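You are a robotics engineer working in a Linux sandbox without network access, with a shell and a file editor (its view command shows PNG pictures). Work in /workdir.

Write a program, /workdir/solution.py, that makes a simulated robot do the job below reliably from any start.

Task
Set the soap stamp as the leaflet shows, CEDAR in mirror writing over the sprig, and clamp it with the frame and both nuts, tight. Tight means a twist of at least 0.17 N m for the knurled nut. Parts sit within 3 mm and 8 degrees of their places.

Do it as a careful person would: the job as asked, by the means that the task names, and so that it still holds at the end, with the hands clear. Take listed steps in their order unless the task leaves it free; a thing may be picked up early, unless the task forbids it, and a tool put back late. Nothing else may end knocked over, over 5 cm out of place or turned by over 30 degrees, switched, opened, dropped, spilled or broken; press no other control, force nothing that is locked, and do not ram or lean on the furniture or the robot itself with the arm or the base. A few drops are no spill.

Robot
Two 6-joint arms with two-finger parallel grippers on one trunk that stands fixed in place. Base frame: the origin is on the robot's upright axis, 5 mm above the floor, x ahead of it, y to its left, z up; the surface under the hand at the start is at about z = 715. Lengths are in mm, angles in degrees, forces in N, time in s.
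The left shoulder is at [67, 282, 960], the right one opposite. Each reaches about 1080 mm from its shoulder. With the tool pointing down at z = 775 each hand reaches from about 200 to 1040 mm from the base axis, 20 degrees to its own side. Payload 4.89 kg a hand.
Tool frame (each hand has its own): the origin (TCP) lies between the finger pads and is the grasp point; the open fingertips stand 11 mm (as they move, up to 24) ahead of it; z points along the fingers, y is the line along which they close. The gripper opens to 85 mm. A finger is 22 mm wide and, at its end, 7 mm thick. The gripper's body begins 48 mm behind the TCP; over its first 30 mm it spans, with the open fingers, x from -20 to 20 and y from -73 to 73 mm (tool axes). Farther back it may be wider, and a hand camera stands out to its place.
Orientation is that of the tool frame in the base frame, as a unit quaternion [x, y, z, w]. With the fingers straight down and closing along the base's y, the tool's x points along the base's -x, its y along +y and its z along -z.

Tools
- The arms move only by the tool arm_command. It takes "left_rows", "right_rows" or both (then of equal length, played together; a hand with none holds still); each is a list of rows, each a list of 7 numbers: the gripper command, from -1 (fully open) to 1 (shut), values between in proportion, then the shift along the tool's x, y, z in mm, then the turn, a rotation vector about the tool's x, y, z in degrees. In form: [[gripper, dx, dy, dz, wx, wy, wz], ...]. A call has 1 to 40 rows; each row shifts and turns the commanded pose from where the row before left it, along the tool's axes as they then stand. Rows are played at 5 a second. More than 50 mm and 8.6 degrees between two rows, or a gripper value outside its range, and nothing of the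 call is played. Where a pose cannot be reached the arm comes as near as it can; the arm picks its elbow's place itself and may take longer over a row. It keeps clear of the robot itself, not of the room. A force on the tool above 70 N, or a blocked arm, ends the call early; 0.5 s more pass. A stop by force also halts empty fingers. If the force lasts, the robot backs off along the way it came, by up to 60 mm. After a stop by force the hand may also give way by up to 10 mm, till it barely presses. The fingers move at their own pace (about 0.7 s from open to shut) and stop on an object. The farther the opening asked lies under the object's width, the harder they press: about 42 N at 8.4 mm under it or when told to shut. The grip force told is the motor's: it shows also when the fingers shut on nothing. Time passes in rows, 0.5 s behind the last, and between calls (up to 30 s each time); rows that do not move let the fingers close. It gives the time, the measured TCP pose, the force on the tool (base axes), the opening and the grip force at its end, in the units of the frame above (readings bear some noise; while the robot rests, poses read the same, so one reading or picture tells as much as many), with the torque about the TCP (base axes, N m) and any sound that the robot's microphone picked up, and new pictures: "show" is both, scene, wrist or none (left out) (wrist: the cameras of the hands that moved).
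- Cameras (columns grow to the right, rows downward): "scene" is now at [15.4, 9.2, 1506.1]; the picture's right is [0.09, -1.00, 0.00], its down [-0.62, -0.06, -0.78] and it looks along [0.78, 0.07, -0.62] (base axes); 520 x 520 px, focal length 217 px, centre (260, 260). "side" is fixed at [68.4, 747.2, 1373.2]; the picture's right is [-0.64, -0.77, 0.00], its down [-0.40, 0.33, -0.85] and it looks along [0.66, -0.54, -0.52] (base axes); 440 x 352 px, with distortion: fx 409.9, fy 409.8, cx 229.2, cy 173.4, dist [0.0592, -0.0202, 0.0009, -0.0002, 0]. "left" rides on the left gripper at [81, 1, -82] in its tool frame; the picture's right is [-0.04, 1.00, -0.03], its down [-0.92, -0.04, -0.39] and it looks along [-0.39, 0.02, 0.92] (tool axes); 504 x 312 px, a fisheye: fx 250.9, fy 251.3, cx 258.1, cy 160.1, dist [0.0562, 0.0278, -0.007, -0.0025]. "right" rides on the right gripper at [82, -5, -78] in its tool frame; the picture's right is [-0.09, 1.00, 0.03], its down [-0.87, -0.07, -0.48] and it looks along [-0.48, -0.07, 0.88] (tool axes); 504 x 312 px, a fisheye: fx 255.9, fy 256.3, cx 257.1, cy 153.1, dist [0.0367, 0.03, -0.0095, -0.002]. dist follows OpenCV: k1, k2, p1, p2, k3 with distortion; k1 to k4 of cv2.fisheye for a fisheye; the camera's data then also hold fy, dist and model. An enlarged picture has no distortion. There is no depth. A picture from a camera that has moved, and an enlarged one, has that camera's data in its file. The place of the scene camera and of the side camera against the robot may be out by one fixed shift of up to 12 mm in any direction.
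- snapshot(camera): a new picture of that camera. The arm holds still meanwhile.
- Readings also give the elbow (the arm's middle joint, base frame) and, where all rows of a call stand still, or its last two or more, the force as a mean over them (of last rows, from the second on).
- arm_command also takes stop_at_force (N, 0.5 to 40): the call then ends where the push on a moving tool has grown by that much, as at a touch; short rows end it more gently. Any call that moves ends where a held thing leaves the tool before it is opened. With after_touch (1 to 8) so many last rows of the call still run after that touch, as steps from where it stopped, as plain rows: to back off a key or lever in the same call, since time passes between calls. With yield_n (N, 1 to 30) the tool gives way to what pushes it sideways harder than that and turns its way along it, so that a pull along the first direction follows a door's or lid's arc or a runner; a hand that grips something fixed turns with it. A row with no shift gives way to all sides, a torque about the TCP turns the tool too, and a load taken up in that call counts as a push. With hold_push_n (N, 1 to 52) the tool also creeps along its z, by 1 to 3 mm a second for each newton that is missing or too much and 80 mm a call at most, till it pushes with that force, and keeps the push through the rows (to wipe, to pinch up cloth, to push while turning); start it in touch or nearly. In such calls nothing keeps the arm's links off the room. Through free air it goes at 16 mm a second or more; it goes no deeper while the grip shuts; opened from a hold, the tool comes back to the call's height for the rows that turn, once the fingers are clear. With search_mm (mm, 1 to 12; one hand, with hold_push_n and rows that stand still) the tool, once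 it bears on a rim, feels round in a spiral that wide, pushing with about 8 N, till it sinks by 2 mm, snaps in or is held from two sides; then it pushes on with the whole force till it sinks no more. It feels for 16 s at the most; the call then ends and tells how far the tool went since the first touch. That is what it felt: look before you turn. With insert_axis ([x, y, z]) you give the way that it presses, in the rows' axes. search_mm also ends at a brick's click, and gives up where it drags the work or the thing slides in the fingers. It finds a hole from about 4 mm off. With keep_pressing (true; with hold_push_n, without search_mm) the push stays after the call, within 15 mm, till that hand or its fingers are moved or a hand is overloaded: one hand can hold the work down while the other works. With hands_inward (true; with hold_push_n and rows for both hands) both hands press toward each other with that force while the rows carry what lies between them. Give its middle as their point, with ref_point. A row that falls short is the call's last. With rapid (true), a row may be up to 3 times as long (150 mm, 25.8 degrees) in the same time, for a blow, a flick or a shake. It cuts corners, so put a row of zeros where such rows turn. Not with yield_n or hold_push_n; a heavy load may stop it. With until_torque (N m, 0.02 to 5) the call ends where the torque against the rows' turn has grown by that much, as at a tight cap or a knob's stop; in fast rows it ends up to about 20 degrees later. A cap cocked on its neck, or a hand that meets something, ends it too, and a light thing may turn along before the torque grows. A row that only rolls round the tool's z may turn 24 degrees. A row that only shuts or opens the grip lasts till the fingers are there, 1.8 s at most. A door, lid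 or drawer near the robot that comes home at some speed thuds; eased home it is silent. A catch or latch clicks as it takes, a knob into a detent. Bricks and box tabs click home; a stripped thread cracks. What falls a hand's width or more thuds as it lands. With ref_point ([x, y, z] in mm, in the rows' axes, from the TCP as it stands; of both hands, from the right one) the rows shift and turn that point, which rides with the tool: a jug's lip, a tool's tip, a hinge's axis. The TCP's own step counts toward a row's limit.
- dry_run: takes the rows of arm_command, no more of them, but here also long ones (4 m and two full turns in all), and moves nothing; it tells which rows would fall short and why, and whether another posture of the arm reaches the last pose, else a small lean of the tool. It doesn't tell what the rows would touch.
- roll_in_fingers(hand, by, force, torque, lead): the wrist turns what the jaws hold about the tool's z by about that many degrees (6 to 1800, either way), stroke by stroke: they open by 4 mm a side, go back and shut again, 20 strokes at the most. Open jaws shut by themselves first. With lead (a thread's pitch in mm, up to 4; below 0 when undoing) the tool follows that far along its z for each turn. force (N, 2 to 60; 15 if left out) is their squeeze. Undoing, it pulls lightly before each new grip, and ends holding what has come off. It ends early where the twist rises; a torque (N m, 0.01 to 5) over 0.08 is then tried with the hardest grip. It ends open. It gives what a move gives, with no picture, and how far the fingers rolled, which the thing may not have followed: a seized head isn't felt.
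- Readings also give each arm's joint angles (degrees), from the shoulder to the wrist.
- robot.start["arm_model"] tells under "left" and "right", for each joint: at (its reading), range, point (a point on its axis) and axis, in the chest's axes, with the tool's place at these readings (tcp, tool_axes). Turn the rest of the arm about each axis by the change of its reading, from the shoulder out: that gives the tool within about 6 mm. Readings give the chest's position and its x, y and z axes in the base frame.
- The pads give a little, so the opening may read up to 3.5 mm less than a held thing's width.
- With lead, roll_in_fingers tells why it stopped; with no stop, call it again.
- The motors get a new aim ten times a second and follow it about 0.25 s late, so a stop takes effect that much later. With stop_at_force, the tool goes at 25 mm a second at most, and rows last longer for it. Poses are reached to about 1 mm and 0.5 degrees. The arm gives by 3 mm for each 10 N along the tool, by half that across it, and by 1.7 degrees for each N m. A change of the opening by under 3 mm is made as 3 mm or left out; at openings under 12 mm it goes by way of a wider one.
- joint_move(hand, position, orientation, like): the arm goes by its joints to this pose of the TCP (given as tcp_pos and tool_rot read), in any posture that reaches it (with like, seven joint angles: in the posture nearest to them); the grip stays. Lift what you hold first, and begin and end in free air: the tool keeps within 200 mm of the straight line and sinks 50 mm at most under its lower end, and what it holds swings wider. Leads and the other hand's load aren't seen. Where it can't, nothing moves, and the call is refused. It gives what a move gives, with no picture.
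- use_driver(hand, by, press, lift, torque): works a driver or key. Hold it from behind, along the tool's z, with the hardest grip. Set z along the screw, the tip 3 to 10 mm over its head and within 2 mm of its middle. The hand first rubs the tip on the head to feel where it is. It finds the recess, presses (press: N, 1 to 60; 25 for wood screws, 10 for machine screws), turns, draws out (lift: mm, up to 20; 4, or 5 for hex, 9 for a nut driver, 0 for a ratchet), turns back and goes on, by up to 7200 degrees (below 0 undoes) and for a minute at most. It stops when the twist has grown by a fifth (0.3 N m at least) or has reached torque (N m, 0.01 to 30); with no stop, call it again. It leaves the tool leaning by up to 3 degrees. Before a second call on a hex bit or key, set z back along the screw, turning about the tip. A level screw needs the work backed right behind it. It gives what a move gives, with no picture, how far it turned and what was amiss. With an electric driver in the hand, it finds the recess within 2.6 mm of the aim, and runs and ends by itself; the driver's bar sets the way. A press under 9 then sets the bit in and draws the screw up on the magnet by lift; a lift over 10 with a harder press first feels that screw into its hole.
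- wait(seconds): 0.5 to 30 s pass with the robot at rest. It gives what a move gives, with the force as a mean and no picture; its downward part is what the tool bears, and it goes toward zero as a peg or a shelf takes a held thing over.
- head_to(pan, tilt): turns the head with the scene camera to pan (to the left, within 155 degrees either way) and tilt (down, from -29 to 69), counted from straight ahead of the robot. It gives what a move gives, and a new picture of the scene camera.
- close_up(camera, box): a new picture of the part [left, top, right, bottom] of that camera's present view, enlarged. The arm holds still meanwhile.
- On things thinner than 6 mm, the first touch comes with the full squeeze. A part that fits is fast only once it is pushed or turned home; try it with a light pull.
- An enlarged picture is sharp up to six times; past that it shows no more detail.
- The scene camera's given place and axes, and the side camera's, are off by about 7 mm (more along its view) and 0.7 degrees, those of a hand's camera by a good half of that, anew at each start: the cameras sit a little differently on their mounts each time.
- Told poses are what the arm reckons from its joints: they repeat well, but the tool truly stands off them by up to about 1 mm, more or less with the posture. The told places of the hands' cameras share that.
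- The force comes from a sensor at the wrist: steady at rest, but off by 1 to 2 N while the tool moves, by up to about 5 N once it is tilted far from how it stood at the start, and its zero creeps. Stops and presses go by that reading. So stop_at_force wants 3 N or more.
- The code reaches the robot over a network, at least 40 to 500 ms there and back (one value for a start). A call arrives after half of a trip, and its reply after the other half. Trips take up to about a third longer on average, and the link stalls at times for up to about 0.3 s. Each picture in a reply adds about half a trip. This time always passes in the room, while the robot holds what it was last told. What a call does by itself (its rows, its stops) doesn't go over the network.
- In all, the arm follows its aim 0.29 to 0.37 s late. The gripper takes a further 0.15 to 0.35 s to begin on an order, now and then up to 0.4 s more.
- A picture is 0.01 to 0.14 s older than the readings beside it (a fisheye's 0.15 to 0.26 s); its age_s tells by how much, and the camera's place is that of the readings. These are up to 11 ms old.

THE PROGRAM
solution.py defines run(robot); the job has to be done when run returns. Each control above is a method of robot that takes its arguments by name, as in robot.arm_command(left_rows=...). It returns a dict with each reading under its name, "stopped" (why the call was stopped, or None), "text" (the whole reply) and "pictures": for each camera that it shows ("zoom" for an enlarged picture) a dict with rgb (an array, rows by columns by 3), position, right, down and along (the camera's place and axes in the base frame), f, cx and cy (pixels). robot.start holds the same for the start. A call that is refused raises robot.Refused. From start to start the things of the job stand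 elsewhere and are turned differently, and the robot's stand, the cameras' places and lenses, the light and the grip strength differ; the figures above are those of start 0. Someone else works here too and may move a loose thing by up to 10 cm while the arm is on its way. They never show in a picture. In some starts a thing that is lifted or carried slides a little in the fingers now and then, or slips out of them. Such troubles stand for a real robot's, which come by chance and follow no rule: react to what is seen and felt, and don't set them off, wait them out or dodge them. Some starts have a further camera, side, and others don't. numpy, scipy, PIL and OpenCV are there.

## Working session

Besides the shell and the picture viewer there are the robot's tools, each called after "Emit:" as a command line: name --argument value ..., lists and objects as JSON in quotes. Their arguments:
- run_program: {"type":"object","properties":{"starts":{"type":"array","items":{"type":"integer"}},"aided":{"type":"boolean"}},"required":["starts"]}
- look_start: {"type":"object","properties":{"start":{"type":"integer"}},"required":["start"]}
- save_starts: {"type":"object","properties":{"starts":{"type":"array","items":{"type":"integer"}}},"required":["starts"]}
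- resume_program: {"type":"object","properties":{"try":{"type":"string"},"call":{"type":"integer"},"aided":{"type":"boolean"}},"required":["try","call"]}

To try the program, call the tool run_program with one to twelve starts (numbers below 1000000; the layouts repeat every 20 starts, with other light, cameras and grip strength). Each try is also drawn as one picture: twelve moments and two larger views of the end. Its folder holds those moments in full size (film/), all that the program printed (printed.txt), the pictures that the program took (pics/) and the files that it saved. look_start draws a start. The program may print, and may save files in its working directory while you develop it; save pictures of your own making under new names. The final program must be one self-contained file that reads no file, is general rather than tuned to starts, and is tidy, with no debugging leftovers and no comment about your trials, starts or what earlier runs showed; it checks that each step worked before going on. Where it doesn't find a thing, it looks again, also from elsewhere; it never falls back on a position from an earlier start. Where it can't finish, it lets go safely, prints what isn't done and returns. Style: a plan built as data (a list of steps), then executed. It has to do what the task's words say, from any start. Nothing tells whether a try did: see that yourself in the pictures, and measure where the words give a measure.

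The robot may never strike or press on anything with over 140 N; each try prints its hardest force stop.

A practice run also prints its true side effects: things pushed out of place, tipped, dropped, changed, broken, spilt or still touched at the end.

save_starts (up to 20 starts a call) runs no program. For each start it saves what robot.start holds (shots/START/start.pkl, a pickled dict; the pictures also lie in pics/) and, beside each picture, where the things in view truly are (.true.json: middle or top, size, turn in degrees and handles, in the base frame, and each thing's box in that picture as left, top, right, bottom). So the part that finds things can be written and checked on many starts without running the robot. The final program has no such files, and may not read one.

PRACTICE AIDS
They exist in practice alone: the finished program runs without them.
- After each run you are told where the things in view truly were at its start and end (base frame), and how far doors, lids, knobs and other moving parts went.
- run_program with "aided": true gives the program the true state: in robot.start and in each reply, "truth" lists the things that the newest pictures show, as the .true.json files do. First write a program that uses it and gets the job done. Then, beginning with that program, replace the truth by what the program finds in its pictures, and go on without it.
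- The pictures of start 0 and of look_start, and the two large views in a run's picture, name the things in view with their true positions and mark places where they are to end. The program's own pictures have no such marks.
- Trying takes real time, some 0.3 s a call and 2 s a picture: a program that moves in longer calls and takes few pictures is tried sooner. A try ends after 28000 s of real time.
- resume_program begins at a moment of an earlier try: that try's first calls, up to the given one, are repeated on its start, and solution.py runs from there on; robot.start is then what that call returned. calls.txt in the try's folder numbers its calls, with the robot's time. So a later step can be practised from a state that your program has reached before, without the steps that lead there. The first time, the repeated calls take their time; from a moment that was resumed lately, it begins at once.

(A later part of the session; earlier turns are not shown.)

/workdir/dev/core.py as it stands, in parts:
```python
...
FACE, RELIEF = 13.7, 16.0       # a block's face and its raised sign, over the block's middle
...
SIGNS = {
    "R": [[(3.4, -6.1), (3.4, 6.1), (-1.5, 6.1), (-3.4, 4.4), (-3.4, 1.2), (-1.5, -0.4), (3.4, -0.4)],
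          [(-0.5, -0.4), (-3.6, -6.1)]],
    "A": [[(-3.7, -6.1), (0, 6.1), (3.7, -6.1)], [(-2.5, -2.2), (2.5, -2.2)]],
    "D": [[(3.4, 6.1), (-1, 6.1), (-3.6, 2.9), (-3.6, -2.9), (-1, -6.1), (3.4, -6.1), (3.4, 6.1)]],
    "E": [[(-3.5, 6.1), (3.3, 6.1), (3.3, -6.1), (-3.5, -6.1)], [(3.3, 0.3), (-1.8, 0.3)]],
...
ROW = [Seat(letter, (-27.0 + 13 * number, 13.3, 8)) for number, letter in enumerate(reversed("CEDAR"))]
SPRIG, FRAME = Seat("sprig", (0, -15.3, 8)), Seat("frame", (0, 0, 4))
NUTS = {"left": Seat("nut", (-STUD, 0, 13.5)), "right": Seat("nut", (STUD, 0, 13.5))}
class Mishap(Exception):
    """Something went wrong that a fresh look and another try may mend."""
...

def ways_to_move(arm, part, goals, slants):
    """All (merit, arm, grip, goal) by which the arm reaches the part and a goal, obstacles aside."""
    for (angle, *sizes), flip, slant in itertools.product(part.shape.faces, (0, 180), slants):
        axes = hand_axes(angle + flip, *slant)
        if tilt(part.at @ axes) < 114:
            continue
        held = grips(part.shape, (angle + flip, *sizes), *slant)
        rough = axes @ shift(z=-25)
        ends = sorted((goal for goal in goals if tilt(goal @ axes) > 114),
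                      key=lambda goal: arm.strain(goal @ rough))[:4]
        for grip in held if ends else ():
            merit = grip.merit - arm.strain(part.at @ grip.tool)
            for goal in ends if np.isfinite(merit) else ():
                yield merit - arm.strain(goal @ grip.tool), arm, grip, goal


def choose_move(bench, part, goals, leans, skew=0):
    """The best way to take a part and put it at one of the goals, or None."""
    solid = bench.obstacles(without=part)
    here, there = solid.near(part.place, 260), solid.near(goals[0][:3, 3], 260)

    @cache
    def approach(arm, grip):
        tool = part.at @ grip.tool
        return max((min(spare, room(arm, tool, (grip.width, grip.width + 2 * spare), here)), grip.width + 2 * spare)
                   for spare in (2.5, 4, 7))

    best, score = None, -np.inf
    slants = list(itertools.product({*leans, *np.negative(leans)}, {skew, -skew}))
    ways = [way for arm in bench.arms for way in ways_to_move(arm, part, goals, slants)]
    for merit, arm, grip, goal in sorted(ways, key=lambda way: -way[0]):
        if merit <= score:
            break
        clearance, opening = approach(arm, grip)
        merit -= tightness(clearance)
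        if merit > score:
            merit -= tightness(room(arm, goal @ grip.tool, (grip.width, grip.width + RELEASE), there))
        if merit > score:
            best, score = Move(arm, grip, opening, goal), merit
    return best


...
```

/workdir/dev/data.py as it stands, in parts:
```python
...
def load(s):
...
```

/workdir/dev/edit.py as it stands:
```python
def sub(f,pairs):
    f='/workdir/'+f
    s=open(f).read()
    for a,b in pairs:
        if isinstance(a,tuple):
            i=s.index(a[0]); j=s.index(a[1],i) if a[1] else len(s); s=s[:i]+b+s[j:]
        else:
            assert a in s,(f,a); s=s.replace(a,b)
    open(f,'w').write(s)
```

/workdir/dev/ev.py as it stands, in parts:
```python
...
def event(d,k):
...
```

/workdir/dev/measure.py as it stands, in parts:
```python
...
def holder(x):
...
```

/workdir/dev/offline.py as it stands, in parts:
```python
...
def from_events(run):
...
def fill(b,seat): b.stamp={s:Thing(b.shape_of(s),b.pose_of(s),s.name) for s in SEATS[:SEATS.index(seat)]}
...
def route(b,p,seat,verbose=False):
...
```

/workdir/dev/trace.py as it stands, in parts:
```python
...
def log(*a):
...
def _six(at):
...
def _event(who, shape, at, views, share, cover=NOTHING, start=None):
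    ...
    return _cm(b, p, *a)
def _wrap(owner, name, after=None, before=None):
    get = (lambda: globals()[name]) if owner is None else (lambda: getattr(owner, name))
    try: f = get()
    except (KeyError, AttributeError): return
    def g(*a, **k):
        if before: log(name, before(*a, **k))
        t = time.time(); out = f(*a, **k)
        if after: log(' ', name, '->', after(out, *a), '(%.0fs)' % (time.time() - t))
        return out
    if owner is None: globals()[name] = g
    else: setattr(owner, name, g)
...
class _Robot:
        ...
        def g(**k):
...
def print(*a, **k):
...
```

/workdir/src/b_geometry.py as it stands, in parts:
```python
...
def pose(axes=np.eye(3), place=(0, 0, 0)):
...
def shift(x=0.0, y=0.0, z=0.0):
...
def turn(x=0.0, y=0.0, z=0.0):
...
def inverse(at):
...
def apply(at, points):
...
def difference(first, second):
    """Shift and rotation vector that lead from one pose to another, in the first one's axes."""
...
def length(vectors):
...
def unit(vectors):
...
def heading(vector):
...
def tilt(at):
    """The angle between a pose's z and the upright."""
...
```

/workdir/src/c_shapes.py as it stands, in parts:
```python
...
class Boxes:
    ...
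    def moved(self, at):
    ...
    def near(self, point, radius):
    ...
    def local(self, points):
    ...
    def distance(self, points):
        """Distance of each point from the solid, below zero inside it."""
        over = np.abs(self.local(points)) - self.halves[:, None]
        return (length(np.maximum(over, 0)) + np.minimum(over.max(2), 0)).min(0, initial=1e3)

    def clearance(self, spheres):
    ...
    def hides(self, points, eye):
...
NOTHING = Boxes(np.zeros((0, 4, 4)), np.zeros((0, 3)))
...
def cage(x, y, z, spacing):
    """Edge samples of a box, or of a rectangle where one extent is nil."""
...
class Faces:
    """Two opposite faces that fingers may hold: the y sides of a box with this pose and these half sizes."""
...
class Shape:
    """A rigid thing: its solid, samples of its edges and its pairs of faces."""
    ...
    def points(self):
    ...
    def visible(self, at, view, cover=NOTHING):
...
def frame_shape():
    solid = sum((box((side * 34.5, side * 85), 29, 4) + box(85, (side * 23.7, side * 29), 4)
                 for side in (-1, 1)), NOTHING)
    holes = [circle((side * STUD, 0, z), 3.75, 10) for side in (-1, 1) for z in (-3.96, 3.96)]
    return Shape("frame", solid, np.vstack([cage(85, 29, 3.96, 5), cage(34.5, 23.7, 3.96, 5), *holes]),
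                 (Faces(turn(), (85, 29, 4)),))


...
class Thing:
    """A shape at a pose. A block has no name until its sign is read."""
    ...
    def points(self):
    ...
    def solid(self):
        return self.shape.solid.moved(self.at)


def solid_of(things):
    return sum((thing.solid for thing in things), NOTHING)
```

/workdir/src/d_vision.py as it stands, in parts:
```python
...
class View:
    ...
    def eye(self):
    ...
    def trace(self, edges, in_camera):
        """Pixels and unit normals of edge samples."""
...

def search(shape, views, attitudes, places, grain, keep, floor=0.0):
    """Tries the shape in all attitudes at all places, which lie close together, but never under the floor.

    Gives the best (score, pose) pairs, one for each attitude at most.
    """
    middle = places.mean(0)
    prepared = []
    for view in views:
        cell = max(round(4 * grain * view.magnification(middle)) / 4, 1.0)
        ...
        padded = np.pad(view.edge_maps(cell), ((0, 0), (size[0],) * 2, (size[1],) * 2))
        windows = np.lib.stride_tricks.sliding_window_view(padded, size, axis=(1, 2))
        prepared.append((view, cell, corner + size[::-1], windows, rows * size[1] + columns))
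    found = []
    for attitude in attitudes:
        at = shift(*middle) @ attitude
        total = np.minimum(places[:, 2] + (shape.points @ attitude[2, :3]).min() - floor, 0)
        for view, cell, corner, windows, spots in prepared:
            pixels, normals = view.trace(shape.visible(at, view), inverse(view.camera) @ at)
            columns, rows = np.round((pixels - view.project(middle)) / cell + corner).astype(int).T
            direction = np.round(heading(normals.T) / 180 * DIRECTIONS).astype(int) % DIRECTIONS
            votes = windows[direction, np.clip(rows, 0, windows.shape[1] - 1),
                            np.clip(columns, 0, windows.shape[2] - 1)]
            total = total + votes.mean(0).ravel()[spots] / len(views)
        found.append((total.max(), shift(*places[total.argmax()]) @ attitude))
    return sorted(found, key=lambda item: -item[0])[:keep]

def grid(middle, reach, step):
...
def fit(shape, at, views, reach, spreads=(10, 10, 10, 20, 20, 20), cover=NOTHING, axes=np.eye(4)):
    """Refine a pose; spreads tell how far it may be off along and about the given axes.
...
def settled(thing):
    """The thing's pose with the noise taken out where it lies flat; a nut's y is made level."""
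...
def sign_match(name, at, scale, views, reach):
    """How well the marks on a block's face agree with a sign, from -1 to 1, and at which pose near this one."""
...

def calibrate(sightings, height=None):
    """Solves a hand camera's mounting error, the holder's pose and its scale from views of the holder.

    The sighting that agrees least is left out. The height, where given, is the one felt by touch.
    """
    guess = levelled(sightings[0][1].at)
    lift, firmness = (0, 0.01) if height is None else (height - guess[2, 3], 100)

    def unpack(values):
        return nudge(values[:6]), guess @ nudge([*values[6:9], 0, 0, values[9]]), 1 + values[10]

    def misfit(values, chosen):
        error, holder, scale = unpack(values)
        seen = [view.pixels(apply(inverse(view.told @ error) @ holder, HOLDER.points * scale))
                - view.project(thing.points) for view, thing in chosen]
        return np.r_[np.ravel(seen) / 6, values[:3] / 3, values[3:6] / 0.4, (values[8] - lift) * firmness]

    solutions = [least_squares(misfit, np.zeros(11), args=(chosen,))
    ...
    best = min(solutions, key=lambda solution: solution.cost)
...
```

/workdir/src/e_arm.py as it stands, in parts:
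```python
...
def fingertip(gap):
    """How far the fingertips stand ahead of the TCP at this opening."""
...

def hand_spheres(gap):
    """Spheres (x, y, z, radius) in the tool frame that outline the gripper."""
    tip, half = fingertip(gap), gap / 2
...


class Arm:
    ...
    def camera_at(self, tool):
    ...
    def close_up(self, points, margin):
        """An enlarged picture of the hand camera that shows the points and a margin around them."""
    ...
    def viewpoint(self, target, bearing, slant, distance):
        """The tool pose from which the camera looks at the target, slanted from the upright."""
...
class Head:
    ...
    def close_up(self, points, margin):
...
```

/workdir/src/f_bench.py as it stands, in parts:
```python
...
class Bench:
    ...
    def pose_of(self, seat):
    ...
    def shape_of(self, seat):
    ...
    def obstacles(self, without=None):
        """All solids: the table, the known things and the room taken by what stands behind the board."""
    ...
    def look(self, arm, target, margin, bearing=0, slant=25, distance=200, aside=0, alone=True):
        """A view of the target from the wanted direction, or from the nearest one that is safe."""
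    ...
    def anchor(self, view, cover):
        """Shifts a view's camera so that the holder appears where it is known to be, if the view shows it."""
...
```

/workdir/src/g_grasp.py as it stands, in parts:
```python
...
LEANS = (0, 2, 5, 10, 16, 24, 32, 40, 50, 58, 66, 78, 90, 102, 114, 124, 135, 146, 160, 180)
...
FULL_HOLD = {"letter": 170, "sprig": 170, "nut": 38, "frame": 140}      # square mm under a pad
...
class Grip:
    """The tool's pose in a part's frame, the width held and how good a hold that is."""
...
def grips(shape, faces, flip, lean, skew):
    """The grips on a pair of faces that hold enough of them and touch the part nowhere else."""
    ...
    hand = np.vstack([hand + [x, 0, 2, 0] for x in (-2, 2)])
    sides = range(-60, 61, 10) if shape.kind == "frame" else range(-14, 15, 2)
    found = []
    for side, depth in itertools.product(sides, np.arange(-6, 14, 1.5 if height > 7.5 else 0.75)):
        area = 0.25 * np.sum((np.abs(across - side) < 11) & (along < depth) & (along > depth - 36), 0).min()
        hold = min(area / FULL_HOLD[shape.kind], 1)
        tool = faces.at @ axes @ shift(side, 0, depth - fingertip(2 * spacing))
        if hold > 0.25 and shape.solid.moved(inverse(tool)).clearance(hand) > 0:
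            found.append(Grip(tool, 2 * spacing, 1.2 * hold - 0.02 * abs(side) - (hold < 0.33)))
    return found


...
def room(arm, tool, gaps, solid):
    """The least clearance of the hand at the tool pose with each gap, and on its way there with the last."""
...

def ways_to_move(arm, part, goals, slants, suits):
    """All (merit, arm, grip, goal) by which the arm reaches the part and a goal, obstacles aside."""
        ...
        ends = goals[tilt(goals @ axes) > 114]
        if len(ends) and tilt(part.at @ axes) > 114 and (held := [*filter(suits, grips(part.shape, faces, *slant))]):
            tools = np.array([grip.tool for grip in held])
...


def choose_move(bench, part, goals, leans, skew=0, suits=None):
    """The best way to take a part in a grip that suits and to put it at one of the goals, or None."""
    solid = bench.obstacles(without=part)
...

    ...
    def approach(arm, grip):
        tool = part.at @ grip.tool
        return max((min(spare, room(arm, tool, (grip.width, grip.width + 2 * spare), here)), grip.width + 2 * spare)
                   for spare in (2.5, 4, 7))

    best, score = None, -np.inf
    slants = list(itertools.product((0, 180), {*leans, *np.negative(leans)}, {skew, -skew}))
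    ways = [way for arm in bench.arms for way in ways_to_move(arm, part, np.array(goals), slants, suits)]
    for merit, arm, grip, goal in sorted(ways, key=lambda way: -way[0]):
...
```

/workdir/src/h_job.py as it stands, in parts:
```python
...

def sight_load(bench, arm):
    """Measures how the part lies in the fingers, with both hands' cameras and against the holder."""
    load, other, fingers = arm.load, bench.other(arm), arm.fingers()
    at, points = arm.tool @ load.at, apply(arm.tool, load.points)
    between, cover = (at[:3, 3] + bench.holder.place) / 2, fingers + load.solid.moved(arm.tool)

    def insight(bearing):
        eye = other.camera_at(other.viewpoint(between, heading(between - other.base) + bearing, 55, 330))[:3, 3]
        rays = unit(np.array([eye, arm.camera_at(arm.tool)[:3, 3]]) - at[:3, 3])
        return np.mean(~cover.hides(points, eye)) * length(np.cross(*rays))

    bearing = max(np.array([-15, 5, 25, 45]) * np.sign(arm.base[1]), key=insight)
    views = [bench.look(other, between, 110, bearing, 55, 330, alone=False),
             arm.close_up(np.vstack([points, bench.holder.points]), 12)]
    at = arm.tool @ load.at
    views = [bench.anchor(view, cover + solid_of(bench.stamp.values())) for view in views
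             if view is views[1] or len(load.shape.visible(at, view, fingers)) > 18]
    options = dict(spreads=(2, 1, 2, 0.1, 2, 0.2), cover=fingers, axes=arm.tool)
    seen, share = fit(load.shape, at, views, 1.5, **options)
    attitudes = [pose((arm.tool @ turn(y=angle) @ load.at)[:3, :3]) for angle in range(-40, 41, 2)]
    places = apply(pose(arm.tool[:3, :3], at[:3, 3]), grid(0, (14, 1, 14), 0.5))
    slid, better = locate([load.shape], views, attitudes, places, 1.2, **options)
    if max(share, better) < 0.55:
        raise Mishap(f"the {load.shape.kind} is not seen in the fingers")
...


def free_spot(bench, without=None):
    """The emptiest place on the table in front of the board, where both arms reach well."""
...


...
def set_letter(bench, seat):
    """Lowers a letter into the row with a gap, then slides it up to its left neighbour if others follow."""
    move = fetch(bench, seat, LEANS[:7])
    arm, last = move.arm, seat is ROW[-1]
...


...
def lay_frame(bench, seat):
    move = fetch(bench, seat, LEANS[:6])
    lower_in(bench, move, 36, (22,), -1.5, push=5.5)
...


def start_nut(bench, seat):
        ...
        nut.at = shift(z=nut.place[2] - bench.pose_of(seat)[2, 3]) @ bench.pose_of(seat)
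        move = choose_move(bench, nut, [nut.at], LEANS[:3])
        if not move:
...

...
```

```bash
cd /workdir/dev; python3 - <<'E'
from edit import sub
sub('src/g_grasp.py',[
("goals, slants, suits):","goals, slants):"),
("[*filter(suits, grips(part.shape, faces, *slant))]","grips(part.shape, faces, *slant)"),
("skew=0, suits=None):\n    \"\"\"The best way to take a part in a grip that suits and to put","skew=0):\n    \"\"\"The best way to take a part and put"),
("slants, suits)]","slants)]"),
("else range(-14, 15, 2)\n","else range(-14, 15, 2)\n    if shape.kind == \"nut\" and abs(lean) in SCREWING_LEANS:\n        sides = [0]\n"),
("SKEWS =","SETTING_LEANS, SCREWING_LEANS = LEANS[:7], LEANS[:3]\nSKEWS ="),
])
sub('src/h_job.py',[("LEANS[:7]","SETTING_LEANS"),("LEANS[:6]","SETTING_LEANS"),("LEANS[:3]","SCREWING_LEANS")])
sub('dev/offline.py',[("LEANS[:6]","LEANS[:7]")])
E
python3 -c "import mujoco" 2>&1 | tail -1
cat > drops.py <<'E'
"""simple rigid-body drop of a part near the holder, then the planner's route: drops.py KIND N SEED"""
from offline import *
def surface(solid,step=2.5):
    return np.vstack([apply(p,cage(*h,step)[:,:3]) for p,h in zip(solid.poses,solid.halves) if h.max()<500]+[apply(p,np.array(list(itertools.product(*zip(-h,h))))) for p,h in zip(solid.poses,solid.halves)])
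def grad(solid,pts):
    e=np.eye(3)*.05
    return unit(solid.distance((pts[:,None]+e).reshape(-1,3)).reshape(-1,3)-solid.distance((pts[:,None]-e).reshape(-1,3)).reshape(-1,3))
def drop(shape,at,env,rng):
    env=env.near(at[:3,3],220); ep=surface(env); ep=ep[env.distance(ep)>-.01]
    own=shape.points[:,:] if shape.kind=='nut' else surface(shape.solid,8); own=own[shape.solid.distance(own)>-.3]
    R=length(own).max(); g=grid(0,(R,R,R),R/12); g=g[shape.solid.distance(g)<0]; c=g.mean(0); C=np.cov(g.T); Ii=np.linalg.inv(np.trace(C)*np.eye(3)-C)
    v=np.r_[rng.normal(0,60,2),0]; w=rng.normal(0,4,3)*25/R; dt=.002; still=0
    for step in range(700):
        v[2]-=9810*dt; com=apply(at,c); I=at[:3,:3]@Ii@at[:3,:3].T
        p=apply(at,own); d=env.distance(p); k=np.argsort(d)[:8]; k=k[d[k]<1.5]; cs=list(zip(p[k],grad(env,p[k]),d[k])) if len(k) else []
        q=ep[length(ep-at[:3,3])<R+2]; l=apply(inverse(at),q); d=shape.solid.distance(l); k=np.argsort(d)[:8]; k=k[d[k]<1.5]
        if len(k): cs+=list(zip(q[k],-grad(shape.solid,l[k])@at[:3,:3].T,d[k]))
        acc=np.zeros((len(cs),3)); S=[np.cross(np.eye(3),x[0]-com) for x in cs]; K=[np.eye(3)+s@I@s.T for s in S]; KM=[np.trace(k)/2 for k in K]
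        for it in range(4):
            for i,(pt,n,dd) in enumerate(cs):
                u=v-S[i]@w; un=u@n; jn=max(acc[i]@n-(un+(dd if dd>0 else .2*dd)/dt)/(n@K[i]@n),0)
                jt=acc[i]-(acc[i]@n)*n-(u-un*n)/KM[i]; m=(jt@jt)**.5
                if m>.5*jn: jt*=.5*jn/m
                j=jn*n+jt-acc[i]; acc[i]+=j; v=v+j; w=w+I@(S[i]@j)
        at=shift(*com+v*dt)@turn(*np.degrees(w*dt))@shift(*-com)@at; w*=.997
        still=still+1 if length(v)<6 and length(w)*R<10 else 0
        if still>25: break
    return at
if __name__=='__main__':
    kind,n,seed=sys.argv[1],int(sys.argv[2]),int(sys.argv[3]); rng=np.random.default_rng(seed); out=[]
    benches={r:from_events(r) for r in ('012_start41','012_start31','012_start30')}
    for i in range(n):
        run=list(benches)[i%3]; b=benches[run]; b.loose=[]
        seat={'letter':ROW[rng.integers(5)],'sprig':SPRIG,'frame':FRAME,'nut':NUTS['left']}[kind]; fill(b,seat)
        a=rng.uniform(np.pi,2*np.pi); r=rng.uniform(0,100)
        at=b.pose_of(seat)@shift(r*np.cos(a),r*np.sin(a),{'nut':26}.get(kind,40))@turn(z=rng.normal(0,.5*r+3))
        at=drop(b.shapes[kind],at,b.obstacles(),rng); p=Thing(b.shapes[kind],at,kind); p.at=settled(p); b.loose=[p]; t=time.time()
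        res=route(b,p,seat); out.append((run,seat,p.at,res))
        print(i,run[4:],seat.name,difference(b.holder.at,p.at)[:3].round(),round(tilt(p.at)),res,'%.0fs'%(time.time()-t),flush=True)
        pickle.dump(out,open('/tmp/drops_%s_%d.pkl'%(kind,seed),'wb'))
E
python3 -c "import lib"; (timeout 560 python3 drops.py letter 150 1 > /tmp/a.txt &  timeout 560 python3 drops.py nut 100 1 > /tmp/b.txt; wait); for f in a b; do head -4 /tmp/$f.txt; wc -l /tmp/$f.txt; grep -v SET /tmp/$f.txt | head -20; done
```

```text
0 start41 D [15. 17. 11.] 20 ['st0/sk0', 'SET'] 15s
1 start31 D [-102.    2.   -6.] 132 ['st1/sk0', 'st0/sk0', 'SET'] 25s
2 start30 A [-55. -10.  12.] 96 ['st0/sk0', 'SET'] 22s
3 start41 D [ -9. -34.   6.] 90 ['st0/sk0', 'SET'] 9s
36 /tmp/a.txt
0 start41 nut [-55.  -1.  13.] 0 ['SET'] 6s
1 start31 nut [-137.  -17.  -14.] 0 ['SET'] 15s
2 start30 nut [-114.  -29.  -14.] 0 ['SET'] 10s
3 start41 nut [-73. -21.  13.] 0 ['SET'] 6s
35 /tmp/b.txt
```

```bash
cd /workdir/dev; tail -22 /tmp/a.txt | cut -c1-80; tail -12 /tmp/b.txt; cat > /tmp/p.py <<'E'
import sys; sys.path.insert(0,'/workdir/dev')
from offline import *
import cProfile,pstats
out=pickle.load(open('/tmp/drops_letter_1.pkl','rb')); b=from_events(out[0][0])
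def go():
    for run,seat,at,res in out[:12:3]:
        fill(b,seat); p=Thing(b.shapes['letter'],at,'l'); b.loose=[p]; route(b,p,seat)
cProfile.run('go()','/tmp/prof'); pstats.Stats('/tmp/prof').sort_stats('cumtime').print_stats(14)
E
python3 /tmp/p.py | tail -18 | cut -c1-130
```

```text
14 start30 A [ 46. -71. -13.] 90 ['st0/sk0', 'SET'] 16s
15 start41 D [ -1. -22.   6.] 90 ['st0/sk0', 'SET'] 10s
16 start31 A [  8. -62.  -9.] 98 ['st0/sk0', 'SET'] 18s
17 start30 C [-14. -76.  -9.] 98 ['st0/sk0', 'SET'] 22s
18 start41 C [47. 18. 16.] 0 ['SET'] 16s
19 start31 R [  9. -10.   5.] 72 ['st0/sk0', 'SET'] 1s
20 start30 C [ 24. -26.   6.] 90 ['st0/sk0', 'SET'] 22s
21 start41 A [23. -5.  6.] 90 ['st1/sk0', 'st0/sk0', 'SET'] 9s
22 start31 A [ 30. -21.  15.] 0 ['SET'] 20s
23 start30 E [ -7. -23.   6.] 90 ['st0/sk0', 'SET'] 21s
24 start41 R [-97. -84.  -9.] 98 ['st0/sk0', 'SET'] 1s
25 start31 E [15. 74. -9.] 98 ['st0/sk0', 'SET'] 23s
26 start30 E [-25. -11.   6.] 90 ['st1/sk0', 'st0/sk0', 'SET'] 23s
27 start41 D [-27. -87. -14.] 90 ['st0/sk0', 'SET'] 6s
28 start31 R [-12.  17.   4.] 84 ['st0/sk0', 'SET'] 2s
29 start30 R [  9. -65.  -9.] 98 ['st0/sk0', 'SET'] 2s
30 start41 A [-45.  -6.  16.] 0 ['SET'] 25s
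31 start31 R [-118.  -33.   -4.] 0 ['SET'] 0s
32 start30 E [128. -34.  -9.] 98 ['st0/sk0', 'SET'] 21s
33 start41 R [-130.    8.  -14.] 90 ['st0/sk0', 'SET'] 1s
34 start31 D [68. 74. -9.] 98 ['st0/sk0', 'SET'] 19s
35 start30 R [  3. -67.  -9.] 98 ['st0/sk0', 'SET'] 1s
23 start30 nut [-112.  -27.  -14.] 0 ['SET'] 8s
24 start41 nut [-125.  -64.  -15.] 0 ['SET'] 7s
25 start31 nut [-57.  -2.  18.] 32 ['SET'] 9s
26 start30 nut [-129.  -22.  -14.] 0 ['SET'] 10s
27 start41 nut [-104.  -90.  -15.] 0 ['SET'] 7s
28 start31 nut [-112.    5.  -14.] 0 ['SET'] 11s
29 start30 nut [-41. -56. -14.] 0 ['SET'] 8s
30 start41 nut [-153.   32.   -8.] 90 ['st0/sk0', 'SET'] 44s
31 start31 nut [-165.  -45.  -14.] 0 ['SET'] 9s
32 start30 nut [ -6. -15.  28.] 0 ['SET'] 14s
33 start41 nut [-146.  -13.  -15.] 0 ['SET'] 8s
34 start31 nut [-5. -5. 27.] 0 ['SET'] 16s

   ncalls  tottime  percall  cumtime  percall filename:lineno(function)
        1    0.000    0.000   43.798   43.798 {built-in method builtins.exec}
        1    0.000    0.000   43.798   43.798 <string>:1(<module>)
        1    0.000    0.000   43.798   43.798 /tmp/p.py:5(go)
        4    0.009    0.002   43.798   10.949 /workdir/dev/offline.py:30(route)
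        7    0.069    0.010   43.782    6.255 /workdir/dev/core.py:1207(choose_move)
    27265    0.161    0.000   40.413    0.001 /workdir/dev/core.py:1180(room)
     8009    0.030    0.000   38.004    0.005 /workdir/dev/core.py:1212(approach)
     8027    0.021    0.000   37.974    0.005 {built-in method builtins.max}
    32036    0.039    0.000   37.953    0.001 /workdir/dev/core.py:1215(<genexpr>)
    78568    0.175    0.000   24.543    0.000 /workdir/dev/core.py:149(clearance)
    78570    3.176    0.000   24.213    0.000 /workdir/dev/core.py:144(distance)
   805627   17.368    0.000   17.368    0.000 {method 'reduce' of 'numpy.ufunc' objects}
    64561    0.973    0.000   15.735    0.000 /workdir/dev/core.py:728(spheres)
    78570    0.046    0.000   11.808    0.000 {method 'max' of 'numpy.ndarray' objects}
```

```bash
cd /workdir/dev; python3 - <<'E'
from edit import sub
sub('src/c_shapes.py',[("""        over = np.abs(self.local(points)) - self.halves[:, None]
        return (length(np.maximum(over, 0)) + np.minimum(over.max(2), 0)).min(0, initial=1e3)
""","""        over = np.moveaxis(np.abs(self.local(points)) - self.halves[:, None], 2, 0).copy()
        return (np.sqrt((np.maximum(over, 0) ** 2).sum(0)) + np.minimum(over.max(0), 0)).min(0, initial=1e3)
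""")])
sub('src/e_arm.py',[("def hand_spheres(gap):","@cache\ndef hand_spheres(gap):")])
sub('src/g_grasp.py',[
("""        tool = part.at @ grip.tool
        return max((min(spare, room(arm, tool, (grip.width, grip.width + 2 * spare), here)), grip.width + 2 * spare)
                   for spare in (2.5, 4, 7))
""","""        found = []
        for spare in (2, 4, 7):
            opening = grip.width + 2 * spare
            found.append((min(spare, room(arm, part.at @ grip.tool, (grip.width, opening), here)), opening))
            if found[-1][0] < 0.5:
                break
        return max(found)
""")])
E
python3 /tmp/p.py | grep "(go)"; (timeout 540 python3 drops.py letter 200 2 > /tmp/a.txt &  (timeout 270 python3 drops.py frame 100 1 > /tmp/b.txt;  timeout 270 python3 drops.py sprig 100 1 > /tmp/c.txt); wait); for f in a b c; do wc -l /tmp/$f.txt; grep -v SET /tmp/$f.txt | head -12; done; grep -c "sk[15]" /tmp/[abc].txt
```

```text
        1    0.000    0.000   22.006   22.006 /tmp/p.py:5(go)
58 /tmp/a.txt
46 /tmp/b.txt
5 start30 frame [ 45. -40.   4.] 49 ['NONE'] 26s
12 start41 frame [ 31. -41.   4.] 50 ['NONE'] 23s
20 start30 frame [ 19. -41.   4.] 48 ['NONE'] 22s
100 /tmp/c.txt
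/tmp/a.txt:1
/tmp/b.txt:0
/tmp/c.txt:1
```

```bash
cd /workdir/dev; python3 - <<'E'
from edit import sub
sub('src/c_shapes.py',[("""    return Shape("frame", solid, np.vstack([cage(85, 29, 3.96, 5), cage(34.5, 23.7, 3.96, 5), *holes]),
                 (Faces(turn(), (85, 29, 4)),))
""","""    faces = (Faces(turn(), (85, 29, 4)), *(Faces(shift(x=x) @ turn(x=90), (25, 4, 29)) for x in (-60, 60)))
    return Shape("frame", solid, np.vstack([cage(85, 29, 3.96, 5), cage(34.5, 23.7, 3.96, 5), *holes]), faces)
""")])
sub('src/g_grasp.py',[
(("    found = []\n    for side, depth","    return found"),'''    found = []
    for side in sides:
        covered = np.where(np.abs(across - side) < 11, along, 1e3)
        for depth in covered.min() + np.r_[2:9:0.75, 10:24:1.5]:
            hold = min(0.25 * np.sum(covered < min(depth, 100), 0).min() / FULL_HOLD[shape.kind], 1)
            tool = faces.at @ axes @ shift(side, 0, depth - fingertip(2 * spacing))
            if hold > 0.25 and shape.solid.moved(inverse(tool)).clearance(hand) > 0:
                found.append(Grip(tool, 2 * spacing, 1.2 * hold - 0.02 * abs(side) - (hold < 0.33)))
''')])
E
cat > redo.py <<'E'
from offline import *
B={}
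for f in sys.argv[2:]:
  for run,seat,at,res in pickle.load(open(f,'rb')):
    if sys.argv[1] in ' '.join(res):
        b=B.get(run) or B.setdefault(run,from_events(run)); fill(b,seat); p=Thing(b.shape_of(seat),at,'l'); b.loose=[p]; t=time.time()
        print(run,seat.name,difference(b.holder.at,at).round(),route(b,p,seat,True),round(time.time()-t),flush=True)
E
python3 redo.py NONE /tmp/drops_frame_1.pkl; grep -B7 "PRINT screw the left nut tight: the fingers" ../runs/012_start53/trace.txt | cut -c1-200;  grep -B12 "PRINT set the letter C: the part has slid" ../runs/012_start28/trace.txt | cut -c1-200 | grep -v anchor; grep -h " roll " ../runs/012_start{53,47,20}/trace.txt | cut -c1-120 | sed 's/the twist at the wrist rose to//'
```

```text
012_start30 frame [ 45. -40.   4.  49.   0.   1.] ['NONE'] 18
012_start41 frame [ 31. -41.   4.  50.   0.   0.] ['NONE'] 16
012_start30 frame [ 19. -41.   4.  48.   0.   1.] ['NONE'] 16
 663 2580   choose_move -> ('nut', 'left', 'grip', array([  -1.56,   -1.31,  -23.26,   -6.11,   -2.22, -139.89]), 'merit 0.61 open +8', 'pick', array([-28.,  -5.,  -1., -15.]), 3, 'put', array([-8., -
 663 2580 take 
 665 2585   fit straddle nut 0.93 moved [ 0.65 -0.92 -0.   -0.   -0.    0.  ] at [233.41 -94.17 -12.71] ev158
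 666 2588     move set_fingers l at [231.21 -97.11  50.67] err [0. 0. 0.] F [-0.7  0.6 -0.2] gap 30.8 
 667 2590     move straddle l at [232.   -95.55  33.07] err [0.05 0.04 0.52] F [-0.6 -0.2 -0.5] gap 30.8 
 668 2593     move straddle l at [231.88 -95.94  10.87] err [-0.08 -0.35  0.32] F [-1.  -0.3 -0.6] gap 30.8 
 669 2595     move set_fingers l at [231.88 -95.94  10.77] err [0. 0. 0.] F [-0.8 -0.3 -0.8] gap 12.9 
 669 2595 PRINT screw the left nut tight: the fingers did not shut squarely on the nut
 212  982 take 
 215 1004   fit straddle letter 0.92 moved [0.2  0.18 0.   0.   0.   0.05] at [-171.96   42.99   -3.72] ev63
 216 1007     move set_fingers l at [-179.58   42.89   55.7 ] err [0. 0. 0.] F [ 0.  -0.9  0.9] gap 31.7 
 217 1009     move straddle l at [-179.64   42.48   37.8 ] err [ 0.32 -0.52  0.03] F [-0.3 -1.2  0.8] gap 31.7 
 218 1013     move straddle l at [-179.91   43.26   16.3 ] err [0.05 0.26 0.53] F [-1.  -0.8  1.2] gap 31.7 
 219 1018     move set_fingers l at [-179.91   43.26   16.3 ] err [0. 0. 0.] F [-1.  -0.7  1.3] gap 17.3 
 220 1021     move take l at [-172.14   42.95   20.88] err [-0.18 -0.29 -0.4 ] F [ 0.2 -0.9 -0.1] gap 17.3 
 220 1021 lower_in 
 224 1044   fit sight_load letter 0.67 moved [-0.4   0.65  0.69 -0.03 -1.46  0.03] at [24.56 12.16 50.2 ] ev66
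 224 1045   locate sight_load letter 0.72 [ 19.72  12.34  46.88   0.3  -26.01  -0.15] ev67
 224 1045 PRINT set the letter C: the part has slid too far in the fingers
 727 2853     roll 360 None 360.0 [898.5, 167.2, 784.2] [0.05, -0.09, 0.01]
 730 2915     roll 540 None 540.0 [898.8, 167.3, 777.1] [0.04, -0.08, -0.01]
 733 2988     roll 540 None 540.0 [898.5, 167.3, 776.6] [0.04, -0.07, -0.01]
 736 3066     roll 540 None 540.0 [898.5, 167.2, 776.9] [0.08, -0.08, 0.0]
 739 3120     roll 540  the torque asked for 201.0 [898.9, 167.1, 777.6] [0.1, -0.05, -0.0
 782 3349     roll 360 None 360.0 [904.8, 34.7, 783.9] [0.0, -0.05, -0.01]
 785 3431     roll 540 None 540.0 [904.7, 34.7, 778.6] [0.03, -0.06, -0.01]
 788 3507     roll 540 None 540.0 [904.4, 34.7, 777.1] [0.05, -0.1, 0.0]
 791 3569     roll 540 None 540.0 [904.2, 34.6, 777.6] [0.06, -0.07, -0.01]
 794 3607     roll 540  the torque asked for 249.0 [904.6, 34.6, 778.2] [0.01, -0.11, 0.0]
 381 1709     roll 360 None 360.0 [877.3, 192.3, 786.2] [-0.03, 0.02, 0.01]
 384 1800     roll 540 None 540.0 [878.0, 192.1, 779.0] [0.02, -0.03, 0.01]
 387 1887     roll 540 None 540.0 [877.7, 192.4, 778.5] [-0.02, -0.06, 0.0]
 390 1978     roll 540 None 540.0 [877.7, 192.3, 779.4] [-0.04, -0.02, 0.0]
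 393 2056     roll 540  the torque asked for 352.0 [877.5, 192.6, 778.6] [0.02, -0.06, 0.0
 436 2289     roll 360 None 360.0 [890.3, 57.5, 786.7] [-0.11, 0.01, 0.0]
 439 2366     roll 540 None 540.0 [890.6, 57.7, 779.4] [-0.06, -0.11, 0.01]
 442 2425     roll 540 None 540.0 [890.6, 57.5, 778.4] [-0.09, -0.07, -0.01]
 445 2492     roll 540 None 540.0 [889.9, 57.4, 778.7] [-0.07, -0.02, 0.0]
 448 2555     roll 540  the torque asked for 362.0 [889.3, 57.6, 779.1] [-0.05, -0.03, 0.0
 299 1434     roll 360 None 360.0 [673.2, 152.7, 789.7] [0.02, 0.04, -0.03]
 302 1535     roll 540 None 540.0 [673.6, 152.5, 781.9] [0.0, 0.02, -0.03]
 305 1617     roll 540 None 540.0 [672.8, 152.9, 781.7] [0.05, 0.05, -0.01]
 308 1711     roll 540 None 540.0 [673.2, 153.0, 781.2] [-0.02, 0.04, -0.02]
 311 1807     roll 540  the torque asked for 448.0 [673.3, 151.9, 782.4] [-0.04, 0.02, -0.
 333 1946     roll 360 None 360.0 [681.4, 11.9, 792.0] [0.0, 0.06, -0.03]
 336 2031     roll 540 None 540.0 [681.3, 11.9, 782.2] [0.07, 0.03, -0.02]
 339 2098     roll 540 None 540.0 [682.3, 12.2, 781.9] [0.0, -0.02, -0.03]
 342 2179     roll 540 None 540.0 [681.8, 11.9, 781.8] [-0.01, 0.02, -0.02]
 345 2259     roll 540  the torque asked for 459.0 [681.9, 11.6, 781.4] [0.0, -0.01, -0.02
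```

```bash
cd /workdir/dev; grep -E "(inspect|straddle) nut" ../runs/012_start53/trace.txt | tail -9 | cut -c1-130; python3 ev.py 012_start53 158 161 crop=3 cols=4 size=300;  cp ../pics/m.png ../pics/m2.png; python3 ev.py 012_start28 66 67 crop=2.2 cols=4 size=300; python3 -c "
import cv2,numpy as np
cv2.imwrite('../pics/m.png',np.vstack([cv2.imread('../pics/m2.png'),cv2.imread('../pics/m.png')]))"
```

```text
 665 2585   fit straddle nut 0.93 moved [ 0.65 -0.92 -0.   -0.   -0.    0.  ] at [233.41 -94.17 -12.71] ev158
 687 2632   locate inspect nut 0.89 [289.8  -82.53 -13.23   0.05   0.48  86.78] ev164
 693 2647   locate inspect nut 0.88 [418.33 -16.69 -24.29   0.12   1.22 137.01] ev165
 695 2709   fit straddle nut 0.94 moved [-0.13 -0.1  -0.    0.   -0.    0.  ] at [289.85 -82.37 -13.23] ev166
 711 2751   locate inspect nut 0.97 [  80.03 -221.3   -25.89   -0.76   -0.11  -63.52] ev167
 713 2766   fit straddle nut 0.95 moved [-0.03 -0.21  0.    0.   -0.   -0.  ] at [  79.86 -221.19  -25.89] ev168
 750 3192   fit straddle nut 0.87 moved [-0.3  -0.15 -0.    0.   -0.    0.  ] at [418.33 -16.36 -24.29] ev178
 766 3240   locate inspect nut 0.96 [  79.56 -219.99  -25.94   -0.13    0.6    86.57] ev179
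 768 3254   fit straddle nut 0.96 moved [-0.03  0.1   0.    0.   -0.   -0.  ] at [  79.65 -220.02  -25.94] ev180Traceback (most recent call last):
  File "<string>", line 3, in <module>
    cv2.imwrite('../pics/m.png',np.vstack([cv2.imread('../pics/m2.png'),cv2.imread('../pics/m.png')]))
                                ~~~~~~~~~^^^^^^^^^^^^^^^^^^^^^^^^^^^^^^^^^^^^^^^^^^^^^^^^^^^^^^^^^^^^
    return _nx.concatenate(arrs, 0, dtype=dtype, casting=casting)
           ~~~~~~~~~~~~~~~^^^^^^^^^^^^^^^^^^^^^^^^^^^^^^^^^^^^^^^
ValueError: all the input array dimensions except for the concatenation axis must match exactly, but along dimension 1, the array at index 0 has size 900 and the array at index 1 has size 1200
```

View /workdir/pics/m.png

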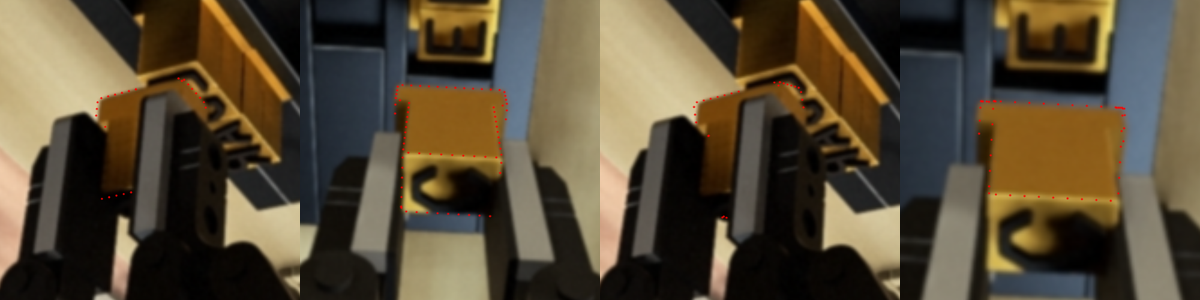

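```bash
cd /workdir/dev; cat > t11.py <<'E'
from offline import *
from ev import trace,event
for f in sorted(sum((glob.glob('/workdir/runs/%s_*/trace.pkl'%a) for a in sys.argv[1:]),[])):
    d=pickle.load(open(f,'rb')); ev=d['events']
    for k,e in enumerate(ev):
        if e['who']=='sight_load' and e['start'] is not None and len(ev)>k+1:
            a=difference(e['start'],e['at']); b=difference(e['start'],ev[k+1]['at'])
            if tilt(e['start'])>45 and e['kind']=='letter': continue
            if max(length(a[:3]),length(b[:3]))>2.2 or max(length(a[3:]),length(b[3:]))>4:
                sm=''
                if e['kind'] in('letter','sprig'):
                    v=event(d,k)[2][-1:]; s=e['edges'][:,2].max()/FACE
                    sm=[max(round(sign_match(n,at,s,v,.6)[0],2) for n in (['sprig'] if e['kind']=='sprig' else 'RADEC')) for at in (e['at'],ev[k+1]['at'])]
                print(f.split('/')[-2],k,e['kind'],'%.2f'%e['share'],a.round(0),'%.2f'%ev[k+1]['share'],b.round(0),sm)
E
python3 t11.py 011 012 | sed 's/  */ /g; s/\. / /g; s/-0 /0 /g'
```

```text
011_start10 116 nut 0.39 [-1 -1 0 0 -1 -0.] 0.36 [ 2 -1 2 0 -2 -0.] 
011_start10 128 nut 0.41 [ 0 -1 0 0 0 -0.] 0.37 [ 3 -1 1 0 -2 -0.] 
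011_start10 140 nut 0.37 [ 0 -1 -1 0 0 0.] 0.36 [ 2 -1 1 0 0 -0.] 
011_start10 152 nut 0.39 [ 1 -2 0 0 -1 -0.] 0.35 [ 3 -2 2 0 -2 -0.] 
011_start19 118 nut 0.73 [0 0 0 0 0 -0.] 0.51 [0 0 -2 28 16 -0.] 
011_start19 128 nut 0.42 [-1 1 -1 0 0 -0.] 0.42 [-1 2 -1 0 0 -0.] 
011_start19 150 nut 0.42 [-1 1 -1 0 0 0.] 0.56 [-1 1 -2 21 25 0.] 
011_start6 56 letter 0.62 [0 -2 -1 -4 0 -0.] 0.81 [0 -4 1 -5 0 -0.] [0.57, 0.97]
011_start6 72 letter 0.56 [-1 0 -4 0 -5 -0.] 0.73 [-1 0 -5 0 -1 -0.] [0.34, 0.86]
011_start6 94 letter 0.77 [ 0 0 0 -1 0 0.] 0.67 [ 1 -7 6 1 0 0.] [0.91, 0.32]
011_start6 152 frame 0.57 [0 0 1 0 5 0.] 0.81 [0 0 1 0 6 0.] 
011_start6 156 frame 0.38 [ 1 0 -1 0 3 -0.] 0.77 [ 0 0 1 0 9 -0.] 
011_start8 105 nut 0.63 [ 1 0 0 0 0 0.] 0.58 [ 1 0 0 15 41 0.] 
011_start8 137 nut 0.45 [0 0 -1 0 0 0.] 0.46 [ 2 1 0 -11 30 -0.] 
012_start24 56 letter 0.82 [-1 0 1 0 1 0.] 0.38 [ 9 -2 14 0 4 -0.] [0.78, 0.06]
012_start25 69 letter 0.87 [ 1 1 1 0 2 0.] 0.42 [11 -1 14 0 5 -0.] [0.85, 0.02]
012_start25 99 nut 0.66 [0 0 -1 0 0 -0.] 0.56 [0 -1 -1 14 38 -0.] 
012_start26 48 letter 0.69 [ 0 -1 0 0 -1 0.] 0.51 [-13 0 -13 0 3 0.] [0.32, 0.37]
012_start26 98 nut 0.74 [ 1 0 -4 0 0 -0.] 0.75 [ 1 0 -4 -1 0 -0.] 
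012_start28 66 letter 0.67 [0 1 1 0 -1 0.] 0.72 [ -5 1 -3 0 -26 -0.] [0.61, 0.1]
012_start29 139 nut 0.58 [ 1 0 0 0 -1 -0.] 0.48 [ 2 -1 0 10 28 -0.] 
012_start31 41 letter 0.78 [0 0 0 0 -1 -0.] 0.40 [-12 -2 -8 0 8 -0.] [0.76, 0.05]
012_start31 87 letter 0.81 [0 0 0 0 -1 -0.] 0.41 [-14 -2 -10 0 9 0.] [0.69, -0.35]
012_start31 109 letter 0.78 [0 0 1 0 0 -0.] 0.52 [ 2 -1 -6 0 11 -0.] [0.7, 0.37]
012_start31 143 nut 0.66 [ 1 0 0 -1 -2 -0.] 0.41 [ 3 -1 1 10 28 -0.] 
012_start37 136 nut 0.80 [-1 1 -2 0 -1 0.] 0.56 [-2 1 -4 10 28 -0.] 
012_start37 146 nut 0.71 [ 1 0 0 0 0 0.] 0.47 [ 3 -1 3 -2 -2 0.] 
012_start41 64 letter 0.72 [ 1 0 -2 0 -1 -0.] 0.75 [ 1 0 -3 0 -2 -0.] [0.54, 0.78]
012_start47 56 letter 0.69 [ 1 0 2 0 0 0.] 0.34 [10 2 14 0 3 0.] [0.54, 0.02]
012_start47 66 letter 0.78 [ 1 1 0 0 0 0.] 0.39 [-9 -2 14 0 -6 -0.] [0.65, 0.13]
012_start53 38 letter 0.78 [0 0 1 0 1 0.] 0.59 [12 -1 15 0 -2 -0.] [0.93, 0.57]
012_start53 98 letter 0.84 [ 1 0 2 0 -2 0.] 0.84 [ 1 0 2 0 -2 0.] [0.63, 0.63]
012_start53 108 letter 0.85 [ 1 0 -1 0 0 0.] 0.77 [12 1 17 0 -2 -0.] [0.82, 0.06]
012_start53 118 letter 0.81 [ 1 0 1 0 -2 0.] 0.40 [-11 -1 -10 0 7 0.] [0.74, -0.21]
```

```bash
cd /workdir/dev; python3 - <<'E'
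from edit import sub
sub('src/d_vision.py',[
("keep, floor=0.0):","keep, floor=0.0, cover=NOTHING):"),
("view.trace(shape.visible(at, view), inverse","view.trace(shape.visible(at, view, cover), inverse"),
("def calibrate(",'''def refit_held(part, scale, views, tool, fingers):
    """The pose of a held part, which may have slid between the pads, and the share of its edges seen."""
    def merit(result):
        marks = sign_match(part.name, result[0], scale, views[-1:], 0.6)[0] if part.name in SIGNS else 0
        return result[1] + 0.3 * marks - 0.005 * length(difference(part.at, result[0]))

    attitudes = [turn(*angle * tool[:3, 1]) @ pose(part.at[:3, :3]) for angle in range(-16, 17, 2)]
    places = apply(pose(tool[:3, :3], part.place), grid([0, 0, 2], (8, 1, 9), 0.5))
    starts = [shift(z=sag) @ part.at for sag in (0, -3, -6)]
    starts += [at for _, at in search(part.shape, views, attitudes, places, 1.2, 6, cover=fingers)]
    return max((fit(part.shape, at, views, 1.5, (2, 1, 2, 0.1, 2, 0.2), fingers, tool) for at in starts), key=merit)


def calibrate(''')])
sub('src/h_job.py',[
(("def sight_load","def free_spot"),'''def sight_load(bench, arm):
    """Measures how the part lies in the fingers, with both hands' cameras and against the holder."""
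    other, part, fingers = bench.other(arm), arm.load.moved(arm.tool), arm.fingers()
    between, cover = (part.place + bench.holder.place) / 2, fingers + part.solid

    def insight(bearing):
        eye = other.camera_at(other.viewpoint(between, heading(between - other.base) + bearing, 55, 330))[:3, 3]
        rays = unit(np.array([eye, arm.camera_at(arm.tool)[:3, 3]]) - part.place)
        return np.mean(~cover.hides(part.points, eye)) * length(np.cross(*rays))

    bearing = max(np.array([-15, 5, 25, 45]) * np.sign(arm.base[1]), key=insight)
    side = bench.look(other, between, 110, bearing, 55, 330, alone=False)
    own = arm.close_up(np.vstack([part.points, bench.holder.points]), 12)
    views = [side, own] if len(part.shape.visible(part.at, side, fingers)) > 18 else [own]
    for view in views:
        bench.anchor(view, cover + solid_of(bench.stamp.values()))
    at, share = refit_held(arm.load.moved(arm.tool), bench.scale, views, arm.tool, arm.fingers())
    if share < 0.55:
        raise Mishap(f"the {part.shape.kind} is not seen in the fingers")
    arm.load.at = inverse(arm.tool) @ at


''')])
sub('src/c_shapes.py',[("""        return self.shape.solid.moved(self.at)
""","""        return self.shape.solid.moved(self.at)

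    def moved(self, at):
        return Thing(self.shape, at @ self.at, self.name)
""")])
sub('dev/trace.py',[("def _wrap(owner","""_rh = refit_held
def refit_held(part, scale, views, tool, fingers):
    out = _rh(part, scale, views, tool, fingers)
    log('  held', part.name, '%.2f' % out[1], len(views), 'moved', difference(part.at, out[0]), 'at', _six(out[0])[:3], _event('held', part.shape, out[0], views, out[1], fingers, part.at))
    return out
def _wrap(owner""")])
E
cat > t11.py <<'E'
from offline import *
from ev import trace,event
low=[]
for f in sorted(sum((glob.glob('/workdir/runs/%s/trace.pkl'%a) for a in sys.argv[1:]),[])):
    d=pickle.load(open(f,'rb')); ev=d['events']
    for k,e in enumerate(ev):
        if e['who']=='sight_load' and e['start'] is not None and len(ev)>k+1 and tilt(e['start'])<45:
            sh,at,v,cover,_=event(d,k); s=e['edges'][:,2].max()/FACE; name=e['kind']
            if name=='letter': name=max('RADEC',key=lambda n:max(sign_match(n,a,s,v[-1:],1.6)[0] for a in (at,ev[k+1]['at'])))
            a,share=refit_held(Thing(sh,e['start'],name),s,v,cover.poses[0],cover); o=difference(e['start'],a); low.append(round(float(share),2))
            if length(o[:3])>2.2 or length(o[3:])>3.5: print(f.split('/')[-2],k,name,'%.2f'%share,o.round(1))
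print(sorted(low)[:12],len(low))
E
python3 -c "import lib"; (python3 t11.py 011_start6 '012_start2*' > /tmp/a.txt & python3 t11.py '012_start[345]*' > /tmp/b.txt; wait); cat /tmp/a.txt /tmp/b.txt
```

```text
011_start6 56 A 0.81 [-0.4 -4.2  0.9 -4.7 -0.  -0. ]
011_start6 72 D 0.73 [-0.7  0.3 -4.7  0.  -1.4 -0. ]
011_start6 152 frame 0.81 [0.3 0.1 0.9 0.1 5.8 0.1]
011_start6 156 frame 0.77 [ 0.1 -0.1  0.7  0.2  9.1 -0. ]
012_start26 98 nut 0.74 [ 0.9 -0.4 -3.6 -0.4 -0.1 -0. ]
[0.59, 0.63, 0.64, 0.66, 0.68, 0.68, 0.69, 0.7, 0.7, 0.72, 0.72, 0.73] 66
012_start37 136 nut 0.81 [-1.3  1.  -1.6 -0.2 -0.6  0. ]
012_start41 64 D 0.79 [ 0.4 -0.2 -3.4 -0.  -3.1 -0. ]
012_start53 28 R 0.70 [ 0.2 -0.7  2.2  2.5  0.  -0.1]
012_start53 98 D 0.84 [ 1.2  0.2  2.  -0.  -2.1  0. ]
[0.66, 0.7, 0.7, 0.7, 0.71, 0.71, 0.71, 0.71, 0.73, 0.74, 0.74, 0.74] 52
```

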